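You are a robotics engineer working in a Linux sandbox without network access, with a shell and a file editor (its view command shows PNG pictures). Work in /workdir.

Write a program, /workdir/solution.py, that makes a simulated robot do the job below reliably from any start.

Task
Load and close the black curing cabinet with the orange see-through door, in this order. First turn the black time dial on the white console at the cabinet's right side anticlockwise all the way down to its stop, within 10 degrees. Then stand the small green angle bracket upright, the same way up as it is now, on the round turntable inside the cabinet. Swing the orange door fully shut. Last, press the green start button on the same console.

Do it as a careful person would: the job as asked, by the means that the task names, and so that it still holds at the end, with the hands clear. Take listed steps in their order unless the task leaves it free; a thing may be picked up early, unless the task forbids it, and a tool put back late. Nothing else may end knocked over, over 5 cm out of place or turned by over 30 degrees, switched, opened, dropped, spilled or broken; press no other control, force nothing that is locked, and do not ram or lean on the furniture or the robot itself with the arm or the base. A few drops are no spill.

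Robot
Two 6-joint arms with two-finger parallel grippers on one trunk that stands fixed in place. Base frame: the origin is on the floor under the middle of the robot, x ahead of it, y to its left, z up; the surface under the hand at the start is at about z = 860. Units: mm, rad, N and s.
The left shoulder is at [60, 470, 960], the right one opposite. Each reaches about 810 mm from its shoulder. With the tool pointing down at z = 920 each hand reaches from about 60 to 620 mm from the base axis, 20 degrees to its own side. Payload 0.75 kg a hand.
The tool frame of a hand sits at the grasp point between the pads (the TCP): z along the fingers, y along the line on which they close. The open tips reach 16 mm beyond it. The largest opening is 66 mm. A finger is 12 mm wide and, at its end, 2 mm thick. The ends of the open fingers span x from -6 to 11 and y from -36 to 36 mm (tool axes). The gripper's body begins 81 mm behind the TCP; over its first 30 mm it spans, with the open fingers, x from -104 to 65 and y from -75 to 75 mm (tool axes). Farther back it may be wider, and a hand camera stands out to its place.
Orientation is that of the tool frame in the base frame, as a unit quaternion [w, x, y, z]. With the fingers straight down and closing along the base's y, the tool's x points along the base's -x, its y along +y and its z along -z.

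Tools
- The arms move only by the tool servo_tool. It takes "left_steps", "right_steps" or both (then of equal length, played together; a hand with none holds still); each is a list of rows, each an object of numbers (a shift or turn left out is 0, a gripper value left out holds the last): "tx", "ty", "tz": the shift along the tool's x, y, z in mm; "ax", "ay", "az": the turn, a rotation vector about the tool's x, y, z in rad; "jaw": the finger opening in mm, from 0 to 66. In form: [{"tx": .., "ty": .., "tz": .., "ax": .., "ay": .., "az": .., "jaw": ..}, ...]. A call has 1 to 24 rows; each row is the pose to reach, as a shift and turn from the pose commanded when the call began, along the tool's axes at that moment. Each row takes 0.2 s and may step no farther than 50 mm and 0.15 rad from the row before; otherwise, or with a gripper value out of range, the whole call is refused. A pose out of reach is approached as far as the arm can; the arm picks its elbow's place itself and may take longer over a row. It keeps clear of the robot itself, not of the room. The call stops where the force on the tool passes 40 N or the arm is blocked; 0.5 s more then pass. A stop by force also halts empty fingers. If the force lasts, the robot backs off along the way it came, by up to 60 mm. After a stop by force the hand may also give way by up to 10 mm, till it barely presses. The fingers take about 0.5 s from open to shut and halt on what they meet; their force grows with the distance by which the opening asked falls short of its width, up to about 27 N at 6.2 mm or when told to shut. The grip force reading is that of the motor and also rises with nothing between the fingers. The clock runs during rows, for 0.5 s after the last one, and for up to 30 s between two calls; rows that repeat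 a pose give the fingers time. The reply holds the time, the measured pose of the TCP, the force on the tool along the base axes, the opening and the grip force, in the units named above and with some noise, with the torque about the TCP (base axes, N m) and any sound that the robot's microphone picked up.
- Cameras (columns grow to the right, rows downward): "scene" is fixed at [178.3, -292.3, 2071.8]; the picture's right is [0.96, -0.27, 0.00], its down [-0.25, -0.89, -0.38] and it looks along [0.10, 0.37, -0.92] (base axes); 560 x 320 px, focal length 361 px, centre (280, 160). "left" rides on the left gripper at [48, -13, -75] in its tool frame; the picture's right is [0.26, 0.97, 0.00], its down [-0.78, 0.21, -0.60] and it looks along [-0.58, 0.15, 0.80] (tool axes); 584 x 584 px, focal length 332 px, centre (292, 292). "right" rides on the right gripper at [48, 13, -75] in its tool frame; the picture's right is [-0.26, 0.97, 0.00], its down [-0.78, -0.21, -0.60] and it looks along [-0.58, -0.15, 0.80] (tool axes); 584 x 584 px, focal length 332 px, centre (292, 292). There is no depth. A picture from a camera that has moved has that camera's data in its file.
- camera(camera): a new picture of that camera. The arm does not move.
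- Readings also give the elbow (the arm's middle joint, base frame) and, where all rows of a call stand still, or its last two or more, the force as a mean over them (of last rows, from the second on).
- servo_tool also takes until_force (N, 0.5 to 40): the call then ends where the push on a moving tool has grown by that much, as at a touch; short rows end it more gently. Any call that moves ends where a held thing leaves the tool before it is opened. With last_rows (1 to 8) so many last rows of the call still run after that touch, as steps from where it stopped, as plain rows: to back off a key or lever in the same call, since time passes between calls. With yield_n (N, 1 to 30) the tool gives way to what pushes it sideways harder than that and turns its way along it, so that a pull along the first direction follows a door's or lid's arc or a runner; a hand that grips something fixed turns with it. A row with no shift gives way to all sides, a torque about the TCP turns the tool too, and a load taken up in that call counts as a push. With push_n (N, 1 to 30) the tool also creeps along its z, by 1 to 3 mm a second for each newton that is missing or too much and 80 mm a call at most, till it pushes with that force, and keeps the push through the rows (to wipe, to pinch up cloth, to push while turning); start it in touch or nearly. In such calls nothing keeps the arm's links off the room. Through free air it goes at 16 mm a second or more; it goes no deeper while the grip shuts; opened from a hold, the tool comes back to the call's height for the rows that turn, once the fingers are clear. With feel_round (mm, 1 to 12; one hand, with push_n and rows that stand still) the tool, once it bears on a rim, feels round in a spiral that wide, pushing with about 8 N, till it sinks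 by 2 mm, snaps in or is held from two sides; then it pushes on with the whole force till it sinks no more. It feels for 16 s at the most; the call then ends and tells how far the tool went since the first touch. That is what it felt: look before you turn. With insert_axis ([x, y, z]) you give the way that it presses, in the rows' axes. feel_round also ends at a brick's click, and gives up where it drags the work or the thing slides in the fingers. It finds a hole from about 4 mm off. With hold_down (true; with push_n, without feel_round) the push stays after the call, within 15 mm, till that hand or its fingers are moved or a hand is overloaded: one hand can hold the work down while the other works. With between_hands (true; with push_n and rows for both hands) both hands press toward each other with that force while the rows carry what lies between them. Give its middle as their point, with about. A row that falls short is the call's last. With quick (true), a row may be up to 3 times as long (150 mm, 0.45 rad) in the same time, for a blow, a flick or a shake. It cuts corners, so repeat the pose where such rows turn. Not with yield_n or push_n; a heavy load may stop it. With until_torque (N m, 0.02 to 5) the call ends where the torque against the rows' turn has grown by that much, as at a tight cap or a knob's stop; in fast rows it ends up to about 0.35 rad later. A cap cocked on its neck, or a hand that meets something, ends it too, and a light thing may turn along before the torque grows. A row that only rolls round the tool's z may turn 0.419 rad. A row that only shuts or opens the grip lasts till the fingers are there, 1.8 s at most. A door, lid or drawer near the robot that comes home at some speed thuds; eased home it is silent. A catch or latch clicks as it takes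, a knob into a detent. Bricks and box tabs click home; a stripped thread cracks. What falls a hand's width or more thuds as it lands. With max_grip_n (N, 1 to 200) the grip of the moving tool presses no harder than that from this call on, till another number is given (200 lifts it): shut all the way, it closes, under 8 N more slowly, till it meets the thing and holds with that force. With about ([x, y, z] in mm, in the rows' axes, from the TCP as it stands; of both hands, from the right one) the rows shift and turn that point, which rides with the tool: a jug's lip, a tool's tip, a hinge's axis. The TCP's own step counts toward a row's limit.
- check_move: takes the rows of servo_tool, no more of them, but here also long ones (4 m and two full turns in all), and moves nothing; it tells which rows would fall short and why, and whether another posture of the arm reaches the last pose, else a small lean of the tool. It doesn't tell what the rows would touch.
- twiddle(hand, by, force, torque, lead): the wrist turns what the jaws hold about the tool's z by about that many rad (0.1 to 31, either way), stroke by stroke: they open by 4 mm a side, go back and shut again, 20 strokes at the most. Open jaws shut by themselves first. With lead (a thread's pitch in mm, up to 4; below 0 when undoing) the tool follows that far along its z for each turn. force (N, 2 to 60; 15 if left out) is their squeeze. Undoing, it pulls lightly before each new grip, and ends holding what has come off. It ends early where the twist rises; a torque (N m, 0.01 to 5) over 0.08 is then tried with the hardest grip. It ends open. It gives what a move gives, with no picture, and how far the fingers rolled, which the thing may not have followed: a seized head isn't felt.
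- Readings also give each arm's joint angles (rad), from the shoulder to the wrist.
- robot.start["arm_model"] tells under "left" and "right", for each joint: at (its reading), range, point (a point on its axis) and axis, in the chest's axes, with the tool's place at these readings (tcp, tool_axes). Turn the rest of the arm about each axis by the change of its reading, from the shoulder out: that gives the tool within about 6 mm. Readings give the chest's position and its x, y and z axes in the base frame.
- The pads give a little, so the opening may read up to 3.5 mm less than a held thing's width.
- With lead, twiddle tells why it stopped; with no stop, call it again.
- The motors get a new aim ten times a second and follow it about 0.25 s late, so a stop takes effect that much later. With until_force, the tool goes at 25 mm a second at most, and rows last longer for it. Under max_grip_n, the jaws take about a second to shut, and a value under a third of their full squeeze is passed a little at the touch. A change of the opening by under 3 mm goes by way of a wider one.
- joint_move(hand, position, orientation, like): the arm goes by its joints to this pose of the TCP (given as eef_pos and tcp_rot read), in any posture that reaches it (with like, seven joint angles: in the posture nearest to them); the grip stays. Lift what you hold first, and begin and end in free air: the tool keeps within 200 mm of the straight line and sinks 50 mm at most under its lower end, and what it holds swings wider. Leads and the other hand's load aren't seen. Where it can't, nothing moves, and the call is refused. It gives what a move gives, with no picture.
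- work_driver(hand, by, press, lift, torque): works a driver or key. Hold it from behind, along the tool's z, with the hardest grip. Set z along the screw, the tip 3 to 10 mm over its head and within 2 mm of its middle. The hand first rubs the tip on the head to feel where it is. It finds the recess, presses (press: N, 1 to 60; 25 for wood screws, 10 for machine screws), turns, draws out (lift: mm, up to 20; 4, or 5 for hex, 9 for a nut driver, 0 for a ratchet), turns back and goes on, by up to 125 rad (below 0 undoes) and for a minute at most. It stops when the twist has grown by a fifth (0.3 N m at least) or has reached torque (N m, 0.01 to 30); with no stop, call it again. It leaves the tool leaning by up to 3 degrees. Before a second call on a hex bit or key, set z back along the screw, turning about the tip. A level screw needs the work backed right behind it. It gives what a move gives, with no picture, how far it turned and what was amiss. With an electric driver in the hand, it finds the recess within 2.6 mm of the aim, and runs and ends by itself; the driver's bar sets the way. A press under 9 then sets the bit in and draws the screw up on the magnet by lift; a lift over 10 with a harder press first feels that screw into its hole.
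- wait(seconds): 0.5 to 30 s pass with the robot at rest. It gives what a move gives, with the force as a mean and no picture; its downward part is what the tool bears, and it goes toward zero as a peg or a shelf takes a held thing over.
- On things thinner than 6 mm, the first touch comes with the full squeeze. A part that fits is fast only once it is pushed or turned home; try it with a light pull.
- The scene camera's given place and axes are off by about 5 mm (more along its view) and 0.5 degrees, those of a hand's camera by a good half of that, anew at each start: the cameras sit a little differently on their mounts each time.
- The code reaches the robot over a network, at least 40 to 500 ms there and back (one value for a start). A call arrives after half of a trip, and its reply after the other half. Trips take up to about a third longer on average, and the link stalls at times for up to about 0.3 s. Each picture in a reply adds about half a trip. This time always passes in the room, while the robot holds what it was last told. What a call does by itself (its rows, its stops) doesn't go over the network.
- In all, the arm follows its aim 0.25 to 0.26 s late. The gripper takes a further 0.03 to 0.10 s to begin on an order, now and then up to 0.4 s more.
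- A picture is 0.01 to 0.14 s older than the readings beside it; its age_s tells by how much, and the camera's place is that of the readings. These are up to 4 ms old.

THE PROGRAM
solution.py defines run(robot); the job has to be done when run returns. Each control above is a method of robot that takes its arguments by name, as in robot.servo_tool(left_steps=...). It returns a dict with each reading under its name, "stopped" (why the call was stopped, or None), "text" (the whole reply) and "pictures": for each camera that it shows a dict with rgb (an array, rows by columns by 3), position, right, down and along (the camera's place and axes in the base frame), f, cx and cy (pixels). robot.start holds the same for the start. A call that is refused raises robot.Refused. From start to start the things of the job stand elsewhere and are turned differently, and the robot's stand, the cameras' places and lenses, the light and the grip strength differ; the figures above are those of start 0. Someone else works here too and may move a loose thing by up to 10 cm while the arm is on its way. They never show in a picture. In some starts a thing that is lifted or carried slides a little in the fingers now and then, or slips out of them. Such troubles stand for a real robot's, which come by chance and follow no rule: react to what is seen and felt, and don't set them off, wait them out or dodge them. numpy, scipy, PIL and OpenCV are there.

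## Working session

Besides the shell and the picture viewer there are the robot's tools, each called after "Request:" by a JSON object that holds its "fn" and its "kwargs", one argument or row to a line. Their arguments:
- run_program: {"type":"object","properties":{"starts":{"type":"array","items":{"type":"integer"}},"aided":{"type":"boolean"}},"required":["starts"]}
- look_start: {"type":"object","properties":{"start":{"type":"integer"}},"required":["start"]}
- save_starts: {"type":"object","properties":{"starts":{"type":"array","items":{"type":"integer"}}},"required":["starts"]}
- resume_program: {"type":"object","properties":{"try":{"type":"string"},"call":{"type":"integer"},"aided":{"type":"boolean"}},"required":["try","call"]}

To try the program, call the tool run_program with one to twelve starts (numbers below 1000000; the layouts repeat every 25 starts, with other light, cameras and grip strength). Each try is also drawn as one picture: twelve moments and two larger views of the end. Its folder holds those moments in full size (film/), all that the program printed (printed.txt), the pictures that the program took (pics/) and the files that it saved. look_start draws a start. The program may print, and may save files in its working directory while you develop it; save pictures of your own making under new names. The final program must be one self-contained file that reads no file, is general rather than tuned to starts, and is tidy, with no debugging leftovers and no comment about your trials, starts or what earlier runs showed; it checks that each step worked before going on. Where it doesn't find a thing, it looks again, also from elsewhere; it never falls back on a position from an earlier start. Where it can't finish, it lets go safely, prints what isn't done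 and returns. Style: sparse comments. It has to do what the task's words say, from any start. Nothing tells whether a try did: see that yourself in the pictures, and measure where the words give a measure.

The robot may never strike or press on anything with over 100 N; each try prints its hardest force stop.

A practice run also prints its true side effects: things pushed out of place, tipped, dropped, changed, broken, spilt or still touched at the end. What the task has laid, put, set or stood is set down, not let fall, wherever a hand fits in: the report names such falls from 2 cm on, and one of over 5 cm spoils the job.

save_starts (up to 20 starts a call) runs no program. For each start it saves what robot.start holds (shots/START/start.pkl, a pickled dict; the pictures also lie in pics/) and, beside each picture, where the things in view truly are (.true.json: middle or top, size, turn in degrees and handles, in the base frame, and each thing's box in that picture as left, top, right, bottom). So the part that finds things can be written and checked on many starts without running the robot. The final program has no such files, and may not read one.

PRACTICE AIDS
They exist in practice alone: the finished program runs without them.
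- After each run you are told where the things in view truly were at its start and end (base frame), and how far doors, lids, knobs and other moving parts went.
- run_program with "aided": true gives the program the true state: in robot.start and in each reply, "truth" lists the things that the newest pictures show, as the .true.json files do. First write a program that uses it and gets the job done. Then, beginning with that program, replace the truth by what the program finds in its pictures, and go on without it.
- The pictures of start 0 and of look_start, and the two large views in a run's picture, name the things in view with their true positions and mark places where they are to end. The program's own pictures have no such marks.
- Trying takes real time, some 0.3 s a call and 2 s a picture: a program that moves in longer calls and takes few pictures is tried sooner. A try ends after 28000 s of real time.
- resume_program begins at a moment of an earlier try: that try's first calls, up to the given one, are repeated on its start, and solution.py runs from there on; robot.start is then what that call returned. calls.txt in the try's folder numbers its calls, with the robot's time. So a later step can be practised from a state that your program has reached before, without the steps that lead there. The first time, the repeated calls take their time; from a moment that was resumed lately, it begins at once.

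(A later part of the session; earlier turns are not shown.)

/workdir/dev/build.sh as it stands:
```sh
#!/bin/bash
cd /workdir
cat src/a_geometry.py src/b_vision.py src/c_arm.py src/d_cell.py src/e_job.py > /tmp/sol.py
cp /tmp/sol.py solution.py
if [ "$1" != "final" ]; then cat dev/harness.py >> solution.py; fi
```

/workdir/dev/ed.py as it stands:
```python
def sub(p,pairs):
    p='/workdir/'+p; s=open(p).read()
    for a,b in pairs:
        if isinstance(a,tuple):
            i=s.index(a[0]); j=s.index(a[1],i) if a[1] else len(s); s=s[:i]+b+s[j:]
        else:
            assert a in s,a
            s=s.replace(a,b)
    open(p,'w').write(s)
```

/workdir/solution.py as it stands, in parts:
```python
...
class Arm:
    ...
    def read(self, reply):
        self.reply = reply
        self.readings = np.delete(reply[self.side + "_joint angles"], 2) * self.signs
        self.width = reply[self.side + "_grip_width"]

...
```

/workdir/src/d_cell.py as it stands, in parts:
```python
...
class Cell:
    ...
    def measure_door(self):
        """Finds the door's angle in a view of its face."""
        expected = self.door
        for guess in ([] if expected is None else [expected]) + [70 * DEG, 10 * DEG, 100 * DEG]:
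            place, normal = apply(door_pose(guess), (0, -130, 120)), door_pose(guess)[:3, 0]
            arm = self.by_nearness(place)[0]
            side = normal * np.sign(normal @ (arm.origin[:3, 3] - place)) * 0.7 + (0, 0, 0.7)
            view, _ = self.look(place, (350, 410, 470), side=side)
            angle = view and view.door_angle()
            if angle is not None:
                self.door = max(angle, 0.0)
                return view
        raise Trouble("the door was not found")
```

Request:
{"fn": "run_program", "kwargs": {
  "starts": [271,279,260,251,272,265]
}}

```text
start 271: the program ran to its end; ended at 431 s after 234 calls; force stops 1, the hardest at 40 N; side effects: none; picture: runs/025_start271/film.png
truly, at the start (base frame, mm): curing cabinet time dial middle [634.0, -60.0, 925.0], turned to 100.0 degrees (shut 0.0, open 100.0); resin bracket middle [547.0, -330.0, 878.0], turned 142.0 degrees; curing cabinet turntable plate top [730.0, 160.0, 882.0], turned -90.0 degrees; curing cabinet door middle [486.0, 296.0, 991.0], turned to 100.0 degrees (shut 0.0, open 105.0); curing cabinet start button middle [638.0, -127.0, 921.0], slid to -0.0 (shut 0.0, open 3.0); resin bracket middle [495.0, 244.0, 878.0], turned -95.0 degrees; curing cabinet power switch middle [636.0, 7.0, 931.0], turned to 44.0 degrees (shut 0.0, open 44.0); resin bracket middle [495.0, 424.0, 878.0], turned -88.0 degrees
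truly, at the end (base frame, mm): curing cabinet time dial middle [634.0, -60.0, 925.0], turned to -0.0 degrees (shut 0.0, open 100.0); curing cabinet door middle [609.0, 156.0, 991.0], turned to -0.0 degrees (shut 0.0, open 105.0); resin bracket middle [495.0, 424.0, 878.0], turned -88.0 degrees; silicone mould middle [500.0, -630.0, 879.0], turned -90.0 degrees
truly, parts that move: curing cabinet time dial turns from 0 (shut) to 100 (open) degrees: 100 at the start, -0 to 100 on the way, -0 at the end; curing cabinet door turns from 0 (shut) to 105 (open) degrees: 100 at the start, -0 to 100 on the way, -0 at the end; curing cabinet start button slides from 0 (shut) to 3 (open) mm: -0 at the start, -0 to 3 on the way, -0 at the end; curing cabinet power switch turns from 0 (shut) to 44 (open) degrees: 44 at the start, 44 to 44 on the way, 44 at the end; vacuum chamber lid turns from 0 (shut) to 92 (open) degrees: -0 at the start, -0 to -0 on the way, -0 at the end; curing cabinet turntable turns from 0 (shut) to 360 (open) degrees: 0 at the start, 0 to 286.4 on the way, 286.4 at the end; print bench motor mount drawer slides from 0 (shut) to 328 (open) mm: 0 at the start, 0 to 0 on the way, 0 at the end; vacuum chamber vent dial turns from 0 (shut) to 90 (open) degrees: 90 at the start, 90 to 90 on the way, 90 at the end
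Trying again: the left arm stopped in row 14 (left hand): the force on the tool passed its limit at 40 N (the readings are from after the stop); the commanded pose is now the measured one.

start 279: the program ran to its end; ended at 218 s after 156 calls; force stops 0; side effects: none; picture: runs/025_start279/film.png
truly, at the start (base frame, mm): curing cabinet time dial middle [534.0, -310.0, 925.0], turned to 100.0 degrees (shut 0.0, open 100.0); resin bracket middle [366.0, -395.0, 878.0], turned 58.0 degrees; curing cabinet door middle [386.0, 46.0, 991.0], turned to 100.0 degrees (shut 0.0, open 105.0); curing cabinet start button middle [538.0, -377.0, 921.0], slid to -0.0 (shut 0.0, open 3.0); filament spool middle [405.0, 570.0, 885.0], turned -90.0 degrees; filament dryer power switch middle [534.0, 317.0, 920.0], turned to -0.0 degrees (shut 0.0, open 44.0); filament dryer lid middle [627.0, 465.0, 951.0], turned to -0.0 degrees (shut 0.0, open 92.0); curing cabinet power switch middle [536.0, -243.0, 931.0], turned to 44.0 degrees (shut 0.0, open 44.0); filament dryer heat dial middle [541.0, 250.0, 921.0], turned to -0.0 degrees (shut 0.0, open 100.0); filament printer stop button middle [507.0, 717.0, 927.0], slid to -0.0 (shut 0.0, open 3.0); filament dryer start button middle [544.0, 183.0, 917.0], slid to -0.0 (shut 0.0, open 3.0); filament printer start button middle [507.0, 780.0, 927.0], slid to -0.0 (shut 0.0, open 3.0); resin bracket middle [395.0, 164.0, 878.0], turned -88.0 degrees; resin bracket middle [395.0, -16.0, 878.0], turned -95.0 degrees
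truly, at the end (base frame, mm): curing cabinet time dial middle [534.0, -310.0, 925.0], turned to -0.0 degrees (shut 0.0, open 100.0); curing cabinet door middle [509.0, -94.0, 991.0], turned to -0.0 degrees (shut 0.0, open 105.0); curing cabinet start button middle [538.0, -377.0, 921.0], slid to -0.0 (shut 0.0, open 3.0); filament spool middle [405.0, 570.0, 885.0], turned -90.0 degrees; filament dryer power switch middle [534.0, 317.0, 920.0], turned to -0.0 degrees (shut 0.0, open 44.0)
truly, parts that move: curing cabinet time dial turns from 0 (shut) to 100 (open) degrees: 100 at the start, -0 to 100 on the way, -0 at the end; curing cabinet door turns from 0 (shut) to 105 (open) degrees: 100 at the start, -0 to 100 on the way, -0 at the end; curing cabinet start button slides from 0 (shut) to 3 (open) mm: -0 at the start, -0 to 3 on the way, -0 at the end; filament dryer power switch turns from 0 (shut) to 44 (open) degrees: -0 at the start, -0 to -0 on the way, -0 at the end; filament dryer lid turns from 0 (shut) to 92 (open) degrees: -0 at the start, -0 to -0 on the way, -0 at the end; curing cabinet power switch turns from 0 (shut) to 44 (open) degrees: 44 at the start, 44 to 44 on the way, 44 at the end; filament dryer heat dial turns from 0 (shut) to 100 (open) degrees: -0 at the start, -0 to -0 on the way, -0 at the end; filament printer stop button slides from 0 (shut) to 3 (open) mm: -0 at the start, -0 to -0 on the way, -0 at the end

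start 260: the program ran to its end; ended at 164 s after 101 calls; force stops 0; side effects: none; picture: runs/025_start260/film.png
truly, at the start (base frame, mm): curing cabinet time dial middle [484.0, -210.0, 925.0], turned to 100.0 degrees (shut 0.0, open 100.0); resin bracket middle [369.0, -230.0, 878.0], turned -162.0 degrees; curing cabinet turntable plate top [580.0, 10.0, 882.0], turned -90.0 degrees; curing cabinet door middle [336.0, 146.0, 991.0], turned to 100.0 degrees (shut 0.0, open 105.0); curing cabinet start button middle [488.0, -277.0, 921.0], slid to -0.0 (shut 0.0, open 3.0); curing cabinet power switch middle [486.0, -143.0, 931.0], turned to 44.0 degrees (shut 0.0, open 44.0); resin bracket middle [345.0, 263.0, 878.0], turned -95.0 degrees; curing cabinet turntable middle [580.0, 10.0, 878.0], turned to 0.0 degrees (shut 0.0, open 360.0); filament dryer heat dial middle [491.0, 350.0, 921.0], turned to -0.0 degrees (shut 0.0, open 100.0)
truly, at the end (base frame, mm): curing cabinet time dial middle [484.0, -210.0, 925.0], turned to -0.0 degrees (shut 0.0, open 100.0); resin bracket middle [592.0, 8.0, 900.0], turned 73.0 degrees; curing cabinet turntable plate top [580.0, 10.0, 882.0], turned 64.0 degrees; curing cabinet door middle [459.0, 6.0, 991.0], turned to -0.0 degrees (shut 0.0, open 105.0); curing cabinet start button middle [488.0, -277.0, 921.0], slid to -0.0 (shut 0.0, open 3.0); resin bracket middle [345.0, 443.0, 878.0], turned -88.0 degrees; filament dryer power switch middle [484.0, 417.0, 920.0], turned to -0.0 degrees (shut 0.0, open 44.0); filament dryer heat dial middle [491.0, 350.0, 921.0], turned to -0.0 degrees (shut 0.0, open 100.0); filament spool middle [355.0, 670.0, 885.0], turned -90.0 degrees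; vacuum chamber lid middle [571.0, -570.0, 977.0], turned to -0.0 degrees (shut 0.0, open 92.0); resin bracket middle [345.0, 263.0, 878.0], turned -95.0 degrees; filament dryer lid middle [577.0, 565.0, 951.0], turned to -0.0 degrees (shut 0.0, open 92.0); vacuum chamber vent dial middle [505.0, -683.0, 931.0], turned to 90.0 degrees (shut 0.0, open 90.0)
truly, parts that move: curing cabinet time dial turns from 0 (shut) to 100 (open) degrees: 100 at the start, -0 to 100 on the way, -0 at the end; curing cabinet door turns from 0 (shut) to 105 (open) degrees: 100 at the start, -0 to 100 on the way, -0 at the end; curing cabinet start button slides from 0 (shut) to 3 (open) mm: -0 at the start, -0 to 3 on the way, -0 at the end; curing cabinet power switch turns from 0 (shut) to 44 (open) degrees: 44 at the start, 44 to 44 on the way, 44 at the end; curing cabinet turntable turns from 0 (shut) to 360 (open) degrees: 0 at the start, 0 to 153.8 on the way, 153.8 at the end; filament dryer heat dial turns from 0 (shut) to 100 (open) degrees: -0 at the start, -0 to -0 on the way, -0 at the end; filament dryer power switch turns from 0 (shut) to 44 (open) degrees: -0 at the start, -0 to -0 on the way, -0 at the end; filament dryer lid turns from 0 (shut) to 92 (open) degrees: -0 at the start, -0 to -0 on the way, -0 at the end

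start 251: the program ran to its end; ended at 175 s after 122 calls; force stops 0; side effects: none; picture: runs/025_start251/film.png
truly, at the start (base frame, mm): curing cabinet time dial middle [534.0, -260.0, 925.0], turned to 100.0 degrees (shut 0.0, open 100.0); resin bracket middle [439.0, -224.0, 878.0], turned -24.0 degrees; curing cabinet door middle [386.0, 96.0, 991.0], turned to 100.0 degrees (shut 0.0, open 105.0); curing cabinet start button middle [538.0, -327.0, 921.0], slid to -0.0 (shut 0.0, open 3.0); filament dryer power switch middle [534.0, 367.0, 920.0], turned to -0.0 degrees (shut 0.0, open 44.0); resin bracket middle [427.0, 350.0, 878.0], turned -88.0 degrees; filament spool middle [405.0, 620.0, 885.0], turned -90.0 degrees; filament dryer lid middle [627.0, 515.0, 951.0], turned to -0.0 degrees (shut 0.0, open 92.0); silicone mould middle [400.0, -830.0, 879.0], turned -90.0 degrees; filament dryer heat dial middle [541.0, 300.0, 921.0], turned to -0.0 degrees (shut 0.0, open 100.0); silicone mould middle [400.0, -940.0, 879.0], turned -85.0 degrees; vacuum chamber pump switch middle [513.0, -825.0, 925.0], turned to -0.0 degrees (shut 0.0, open 44.0); filament dryer start button middle [544.0, 233.0, 917.0], slid to -0.0 (shut 0.0, open 3.0); filament printer stop button middle [507.0, 767.0, 927.0], slid to -0.0 (shut 0.0, open 3.0); vacuum chamber vent dial middle [555.0, -733.0, 931.0], turned to 90.0 degrees (shut 0.0, open 90.0); resin bracket middle [427.0, 170.0, 878.0], turned -95.0 degrees
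truly, at the end (base frame, mm): curing cabinet time dial middle [534.0, -260.0, 925.0], turned to -0.0 degrees (shut 0.0, open 100.0); curing cabinet door middle [509.0, -44.0, 991.0], turned to -0.0 degrees (shut 0.0, open 105.0); curing cabinet start button middle [538.0, -327.0, 921.0], slid to -0.0 (shut 0.0, open 3.0); filament spool middle [405.0, 620.0, 885.0], turned -90.0 degrees; resin bracket middle [427.0, 350.0, 878.0], turned -88.0 degrees; filament dryer power switch middle [534.0, 367.0, 920.0], turned to -0.0 degrees (shut 0.0, open 44.0); filament dryer heat dial middle [541.0, 300.0, 921.0], turned to -0.0 degrees (shut 0.0, open 100.0)
truly, parts that move: curing cabinet time dial turns from 0 (shut) to 100 (open) degrees: 100 at the start, -0 to 100 on the way, -0 at the end; curing cabinet door turns from 0 (shut) to 105 (open) degrees: 100 at the start, -0 to 100 on the way, -0 at the end; curing cabinet start button slides from 0 (shut) to 3 (open) mm: -0 at the start, -0 to 3 on the way, -0 at the end; filament dryer power switch turns from 0 (shut) to 44 (open) degrees: -0 at the start, -0 to -0 on the way, -0 at the end; filament dryer lid turns from 0 (shut) to 92 (open) degrees: -0 at the start, -0 to -0 on the way, -0 at the end; filament dryer heat dial turns from 0 (shut) to 100 (open) degrees: -0 at the start, -0 to -0 on the way, -0 at the end; vacuum chamber pump switch turns from 0 (shut) to 44 (open) degrees: -0 at the start, -0 to -0 on the way, -0 at the end; filament dryer start button slides from 0 (shut) to 3 (open) mm: -0 at the start, -0 to -0 on the way, -0 at the end

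start 272: the program ran to its end; ended at 159 s after 121 calls; force stops 0; side effects: none; picture: runs/025_start272/film.png
truly, at the start (base frame, mm): curing cabinet time dial middle [484.0, -210.0, 925.0], turned to 100.0 degrees (shut 0.0, open 100.0); resin bracket middle [380.0, -206.0, 878.0], turned -58.0 degrees; curing cabinet door middle [336.0, 146.0, 991.0], turned to 100.0 degrees (shut 0.0, open 105.0); curing cabinet start button middle [488.0, -277.0, 921.0], slid to -0.0 (shut 0.0, open 3.0); filament dryer power switch middle [484.0, 417.0, 920.0], turned to -0.0 degrees (shut 0.0, open 44.0); resin bracket middle [345.0, 501.0, 878.0], turned -88.0 degrees; filament dryer heat dial middle [491.0, 350.0, 921.0], turned to -0.0 degrees (shut 0.0, open 100.0); filament dryer lid middle [577.0, 565.0, 951.0], turned to -0.0 degrees (shut 0.0, open 92.0); resin bracket middle [345.0, 321.0, 878.0], turned -95.0 degrees; filament dryer start button middle [494.0, 283.0, 917.0], slid to -0.0 (shut 0.0, open 3.0); filament spool middle [355.0, 670.0, 885.0], turned -90.0 degrees; filament printer stop button middle [457.0, 817.0, 927.0], slid to -0.0 (shut 0.0, open 3.0); vacuum chamber lid middle [571.0, -570.0, 977.0], turned to -0.0 degrees (shut 0.0, open 92.0); curing cabinet turntable middle [580.0, 10.0, 878.0], turned to 0.0 degrees (shut 0.0, open 360.0)
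truly, at the end (base frame, mm): curing cabinet door middle [459.0, 6.0, 991.0], turned to -0.0 degrees (shut 0.0, open 105.0); resin bracket middle [345.0, 501.0, 878.0], turned -88.0 degrees; filament dryer power switch middle [484.0, 417.0, 920.0], turned to -0.0 degrees (shut 0.0, open 44.0); resin bracket middle [345.0, 321.0, 878.0], turned -95.0 degrees; filament dryer heat dial middle [491.0, 350.0, 921.0], turned to -0.0 degrees (shut 0.0, open 100.0); filament spool middle [355.0, 670.0, 885.0], turned -90.0 degrees; vacuum chamber lid middle [571.0, -570.0, 977.0], turned to -0.0 degrees (shut 0.0, open 92.0); filament dryer start button middle [494.0, 283.0, 917.0], slid to -0.0 (shut 0.0, open 3.0); filament dryer lid middle [577.0, 565.0, 951.0], turned to -0.0 degrees (shut 0.0, open 92.0); vacuum chamber vent dial middle [505.0, -683.0, 931.0], turned to 90.0 degrees (shut 0.0, open 90.0)
truly, parts that move: curing cabinet time dial turns from 0 (shut) to 100 (open) degrees: 100 at the start, -0 to 100 on the way, -0 at the end; curing cabinet door turns from 0 (shut) to 105 (open) degrees: 100 at the start, -0 to 100 on the way, -0 at the end; curing cabinet start button slides from 0 (shut) to 3 (open) mm: -0 at the start, -0 to 3 on the way, -0 at the end; filament dryer power switch turns from 0 (shut) to 44 (open) degrees: -0 at the start, -0 to -0 on the way, -0 at the end; filament dryer heat dial turns from 0 (shut) to 100 (open) degrees: -0 at the start, -0 to -0 on the way, -0 at the end; filament dryer lid turns from 0 (shut) to 92 (open) degrees: -0 at the start, -0 to -0 on the way, -0 at the end; filament dryer start button slides from 0 (shut) to 3 (open) mm: -0 at the start, -0 to -0 on the way, -0 at the end; filament printer stop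 button slides from 0 (shut) to 3 (open) mm: -0 at the start, -0 to -0 on the way, -0 at the end

start 265: the program ran to its end; ended at 189 s after 111 calls; force stops 0; side effects: none; picture: runs/025_start265/film.png
truly, at the start (base frame, mm): curing cabinet time dial middle [584.0, -310.0, 925.0], turned to 100.0 degrees (shut 0.0, open 100.0); resin bracket middle [420.0, -235.0, 878.0], turned -54.0 degrees; curing cabinet door middle [436.0, 46.0, 991.0], turned to 100.0 degrees (shut 0.0, open 105.0); curing cabinet start button middle [588.0, -377.0, 921.0], slid to -0.0 (shut 0.0, open 3.0); filament spool middle [455.0, 570.0, 885.0], turned -90.0 degrees; resin bracket middle [445.0, 258.0, 878.0], turned -88.0 degrees; curing cabinet power switch middle [586.0, -243.0, 931.0], turned to 44.0 degrees (shut 0.0, open 44.0); filament dryer power switch middle [584.0, 317.0, 920.0], turned to -0.0 degrees (shut 0.0, open 44.0); filament dryer lid middle [677.0, 465.0, 951.0], turned to -0.0 degrees (shut 0.0, open 92.0); filament dryer heat dial middle [591.0, 250.0, 921.0], turned to -0.0 degrees (shut 0.0, open 100.0)
truly, at the end (base frame, mm): curing cabinet time dial middle [584.0, -310.0, 925.0], turned to 0.3 degrees (shut 0.0, open 100.0); curing cabinet door middle [559.0, -94.0, 991.0], turned to -0.0 degrees (shut 0.0, open 105.0); curing cabinet start button middle [588.0, -377.0, 921.0], slid to -0.0 (shut 0.0, open 3.0); filament spool middle [455.0, 570.0, 885.0], turned -90.0 degrees
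truly, parts that move: curing cabinet time dial turns from 0 (shut) to 100 (open) degrees: 100 at the start, -0 to 100 on the way, 0.3 at the end; curing cabinet door turns from 0 (shut) to 105 (open) degrees: 100 at the start, -0 to 100 on the way, -0 at the end; curing cabinet start button slides from 0 (shut) to 3 (open) mm: -0 at the start, -0 to 3 on the way, -0 at the end; curing cabinet power switch turns from 0 (shut) to 44 (open) degrees: 44 at the start, 44 to 44 on the way, 44 at the end; filament dryer power switch turns from 0 (shut) to 44 (open) degrees: -0 at the start, -0 to -0 on the way, -0 at the end; filament dryer lid turns from 0 (shut) to 92 (open) degrees: -0 at the start, -0 to -0 on the way, -0 at the end; filament dryer heat dial turns from 0 (shut) to 100 (open) degrees: -0 at the start, -0 to -0 on the way, -0 at the end; curing cabinet turntable turns from 0 (shut) to 360 (open) degrees: 0 at the start, -3.8 to 149.2 on the way, 149.2 at the end
```

```bash
cd /workdir && grep -n -B8 -A12 '^  !' runs/025_start271/log.txt | cut -c1-190 | head -50; grep -E '^(send|press|  note|corr|read_console)' runs/025_start271/log.txt | tail -16 | cut -c1-120; for s in 279 260 251 272 265; do grep -E '^(  note|corr)' runs/025_start$s/log.txt | tail -5 | tr '\n' ' ' | sed 's/servo_tool//g; s/  note//g'; echo; done;  for s in 271 279 260 251 272 265; do grep -B12 '^load_bracket' runs/025_start$s/log.txt | grep -E 'check_hold|find_bracket' | cut -c1-100; done
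```

```text
216-follow [0.0s] #172 l t303.6 tcp[-391.  530.  360.] e[1.1 1.4 1.6] 0.4d F[ 7 -2  9] w65.7 q[  0 -49 149   0 200   0]  
217-follow [0.0s] #173 r t309.0 tcp[-77.  -6. 170.] e[ 0.2 -0.7  1.1] 0.5d F[-17 -18  -5] w66.1 q[ 83  68  84 -59 108  90]  
218-view [0.0s] #174 right share0 dm[ 0.2  0.4 -0.3]
219-learn [0.1s] True cab[636.9 -59.2 859.7] h0.0 tilt0.0 off[-0.  -0.2  0.3  0.2  1.  -3.3] res[-0.3  0.2 -0.1]
220-read_console [0.2s] -48.9 hidden0.06
221-follow [0.0s] #175 r t315.1 tcp[-386. -410.  356.] e[ 1.6  1.  -0.5] 0.2d F[ 8  2 10] w66.1 q[  1 -50 150   0 199   1]  
222-follow [0.0s] #176 l t320.0 tcp[-149.  398.  215.] e[-2.1  0.9 -1.8] 1.0d F[-19   0  -6] w0.3 q[  2  49 106 -82 191 183]  
223-  note #178 servo_tool ['heard: click']
224:  !send: Trouble the left arm stopped in row 14 (left hand): the force on the tool passed its limit at 40 N (the readings are from after the stop); the commanded pose is now the measured
225:  !follow: Trouble the left arm stopped in row 14 (left hand): the force on the tool passed its limit at 40 N (the readings are from after the stop); the commanded pose is now the measur
226-resync [0.0s] left
227-follow [0.0s] #180 l t330.6 tcp[-51. 210. 221.] e[-1.1 -1.9 -0.2] 0.4d F[-15  14  -8] w0.3 q[-70  51 101  62 101 -89]  
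228-follow [0.0s] #181 l t332.4 tcp[-86. 210. 255.] e[-1.6  0.8  4. ] 0.3d F[ 18 -15   4] w0.3 q[-75  40 108  64 107 -90]  
229-grip [0.0s] #182 l 66.0 -> 66.1 F0.0
230-follow [0.0s] #184 l t341.4 tcp[-226.  462.  364.] e[ 0.2 -0.8  0.9] 0.4d F[-14   1 -15] w66.1 q[ -6   7  94 -26 200  98]  
231-view [0.0s] #185 left share0 dm[-2.4  3.2  5.2]
232-measure_door [0.1s] 0.0
233-follow [0.0s] #186 l t345.1 tcp[-390.  530.  358.] e[ 2.   1.3 -0.6] 0.4d F[ 9 -1  9] w66.1 q[  0 -49 150   1 200   0]  
234-follow [0.0s] #187 r t350.5 tcp[-74.  -7. 165.] e[ 3.2 -2.1 -3.8] 0.5d F[-16 -17  -4] w66.1 q[ 83  68  85 -58 107  89]  
235-view [0.0s] #188 right share0 dm[ 0.2  0.4 -0.3]
236-learn [0.1s] True cab[636.9 -59.2 859.6] h0.0 tilt0.0 off[-0.  -0.2  0.3  0.2  1.  -3.3] res[-0.1  0.1 -0.1]
237-read_console [0.2s] -49.2 hidden0.09
corr 0.17
send [0.0s] #222 d[2.1 0.9 5.3] F14
send [0.0s] #223 d[1.  2.7 5.3] F14
send [0.0s] #224 d[0.8 1.5 3.9] F15
send [0.0s] #225 d[0.6 2.3 4.2] F13
  note #226 servo_tool ['heard: click']
send [0.0s] #226 d[1.4 2.5 2.9] F15
send [0.0s] #227 d[0.9 1.9 2.4] F19
send [0.0s] #228 d[0.7 2.8 2.7] F21
send [0.0s] #229 d[0.7 2.1 2.1] F23
  note #230 servo_tool ['heard: click']
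press [0.0s] #230 tcp[-35. -69.  76.]
read_console [0.2s] -49.3 hidden0.05
corr 0.35
corr 0.18
press_start [0.5s] DONE #233
corr 0.18 corr 0.2  #148  ['heard: click'] corr 0.13 corr 0.44 
corr 0.13 corr 0.13  #93  ['heard: click'] corr 0.08 corr 0.45 
corr 0.18  #114  ['heard: click']  #118  ['heard: click'] corr 0.2 corr 0.45 
corr 0.14  #113  ['heard: click']  #117  ['heard: click'] corr 0.11 corr 0.42 
corr 0.23 corr 0.23  #103  ['heard: click'] corr 0.19 corr 0.48 
check_hold [0.0s] 0.032255333723784 [ 56.6 206.8  32.5] h-179.6 tilt0.8
find_bracket [0.1s] green [ 58.7 208.6  23. ] h-176.6 tilt0.0 miss0.38
check_hold [0.0s] 0.04059407999670869 [ 90.5 213.8  34.5] h179.7 tilt0.3
find_bracket [0.1s] green [ 84.8 219.3  22. ] h178.3 tilt0.0 miss0.25
check_hold [0.0s] 0.11292082164808308 [ 76.3 218.3  34.6] h10.1 tilt2.2
find_bracket [0.1s] green [ 74.  215.5  22.3] h10.6 tilt0.0 miss0.18
check_hold [0.0s] 0.030769537898376678 [ 62.6 218.2  30.4] h179.8 tilt0.6
find_bracket [0.1s] green [ 63.2 219.9  23.5] h167.0 tilt0.0 miss0.51
check_hold [0.0s] 0.09934424048982243 [ 57.9 232.1  34.5] h20.0 tilt2.2
find_bracket [0.1s] green [ 56.5 236.1  23.3] h17.9 tilt0.0 miss0.41
check_hold [0.0s] 0.15741049396523357 [-85.3 233.7  36.9] h10.6 tilt1.6
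check_hold [0.0s] 0.1713082906851789 [ 56.2 234.8  33.9] h10.0 tilt0.8
find_bracket [0.1s] green [ 58.8 234.1  23.2] h9.1 tilt0.0 miss0.40
```

```bash
cd /workdir && bash dev/build.sh final && python - <<'EOF'
import ast,re,collections
src=open('solution.py').read(); t=ast.parse(src)
loads=collections.Counter(n.id for n in ast.walk(t) if isinstance(n,ast.Name) and isinstance(n.ctx,ast.Load))
attrs=collections.Counter(n.attr for n in ast.walk(t) if isinstance(n,ast.Attribute) and isinstance(n.ctx,ast.Load))
for n in ast.walk(t):
    if isinstance(n,(ast.FunctionDef,ast.ClassDef)) and not loads[n.name]+attrs[n.name] and n.name not in('__init__','run'): print('unused def',n.name)
    if isinstance(n,ast.Attribute) and isinstance(n.ctx,ast.Store) and not attrs[n.attr]: print('unused attr',n.attr)
    if isinstance(n,(ast.Import,ast.ImportFrom)):
        for a in n.names:
            if not loads[a.asname or a.name]: print('unused import',a.name)
    if isinstance(n,ast.FunctionDef):
        used={m.id for m in ast.walk(n) if isinstance(m,ast.Name) and isinstance(m.ctx,ast.Load)}
        for m in ast.walk(n):
            if isinstance(m,ast.Name) and isinstance(m.ctx,ast.Store) and m.id not in used and m.id!='_': print('unused local',n.name,m.id)
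        for a in n.args.args:
            if a.arg not in used and a.arg!='self': print('unused arg',n.name,a.arg)
for n in t.body:
    if isinstance(n,ast.Assign):
        for m in ast.walk(n.targets[0]):
            if isinstance(m,ast.Name) and not loads[m.id]: print('unused global',m.id)
print(len(src.split('\n')),'lines; longest',max(map(len,src.split('\n'))))
EOF
grep -n '#' solution.py | cut -c1-150; grep -n 'open(\|pickle\|import ' solution.py; grep -n "self.cabinet\|return view$" solution.py | head -20 | cut -c1-110
```

```text
1445 lines; longest 119
111:# The console's face: origin at the dial's pivot, x to the right, y up the slope, z out of the face.
124:# A bracket: origin under its middle, x toward its upright leg, y along its length.
194:# A finger at +y, measured from its inner face: its silhouette's edges with their outward sides, and its hull.
429:            # The bright metal mirrors the bracket's foot, so only its upper part counts.
475:# How far friction leaves a joint from its aim when it last moved forward and when it last moved back.
481:# Spheres (x, y, z, radius) that fill a finger from its tip back, and the rest of the hand.
913:# A bracket is lifted by its two ends. Where there is no room for that, it is first dragged by its foot.
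1181:        # The closing fingers centre the bracket and turn it square to them.
7:from collections import namedtuple
8:from contextlib import contextmanager, suppress
9:from functools import partial
10:from itertools import product
12:import cv2
13:import numpy as np
14:from scipy.ndimage import map_coordinates
15:from scipy.optimize import least_squares
16:from scipy.spatial.transform import Rotation
702:        return view
740:        self.cabinet = shift(0, 0, BENCH_HEIGHT)
746:        self.cabinet = pose
758:            return blocks + [block((200, -1500, 0), (900, 1500, 260), inv(self.cabinet) @ shift(0, 0, BENC
849:        return View(picture, inv(self.cabinet) @ camera_pose(picture))
856:            yield from apply(self.cabinet, np.reshape(view.display_places(), (-1, 3)))
857:        yield from apply(self.cabinet, np.reshape(self.scene_view().display_places(), (-1, 3)))
866:            view, arm = self.look(apply(inv(self.cabinet), hint), ranges=(340, 400, 470, 550))
867:            for place in apply(self.cabinet, np.reshape(view.display_places() if view else [], (-1, 3))):
906:                return view
```

```bash
cd /workdir && python - <<'EOF'
import sys; sys.path.insert(0,'dev')
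from ed import sub
sub('src/d_cell.py',[('''                self.door = max(angle, 0.0)
                return view''','''                self.door = max(angle, 0.0)
                return''')])
EOF
grep -n "= self.measure_door" src/*.py; bash dev/build.sh final && python -c "import ast;ast.parse(open('solution.py').read())" && tail -4 solution.py && md5sum solution.py && cp solution.py dev/final_candidate.py
```

```text
        print(f"Giving up: {trouble}. Not done: {'; '.join(name for name, _ in steps)}.")
    for arm in job.arms:
        with suppress(*errors):
            persist(partial(job.park, arm), errors)
d07902291bf8c601dcbb60e2284e192b  solution.py
```

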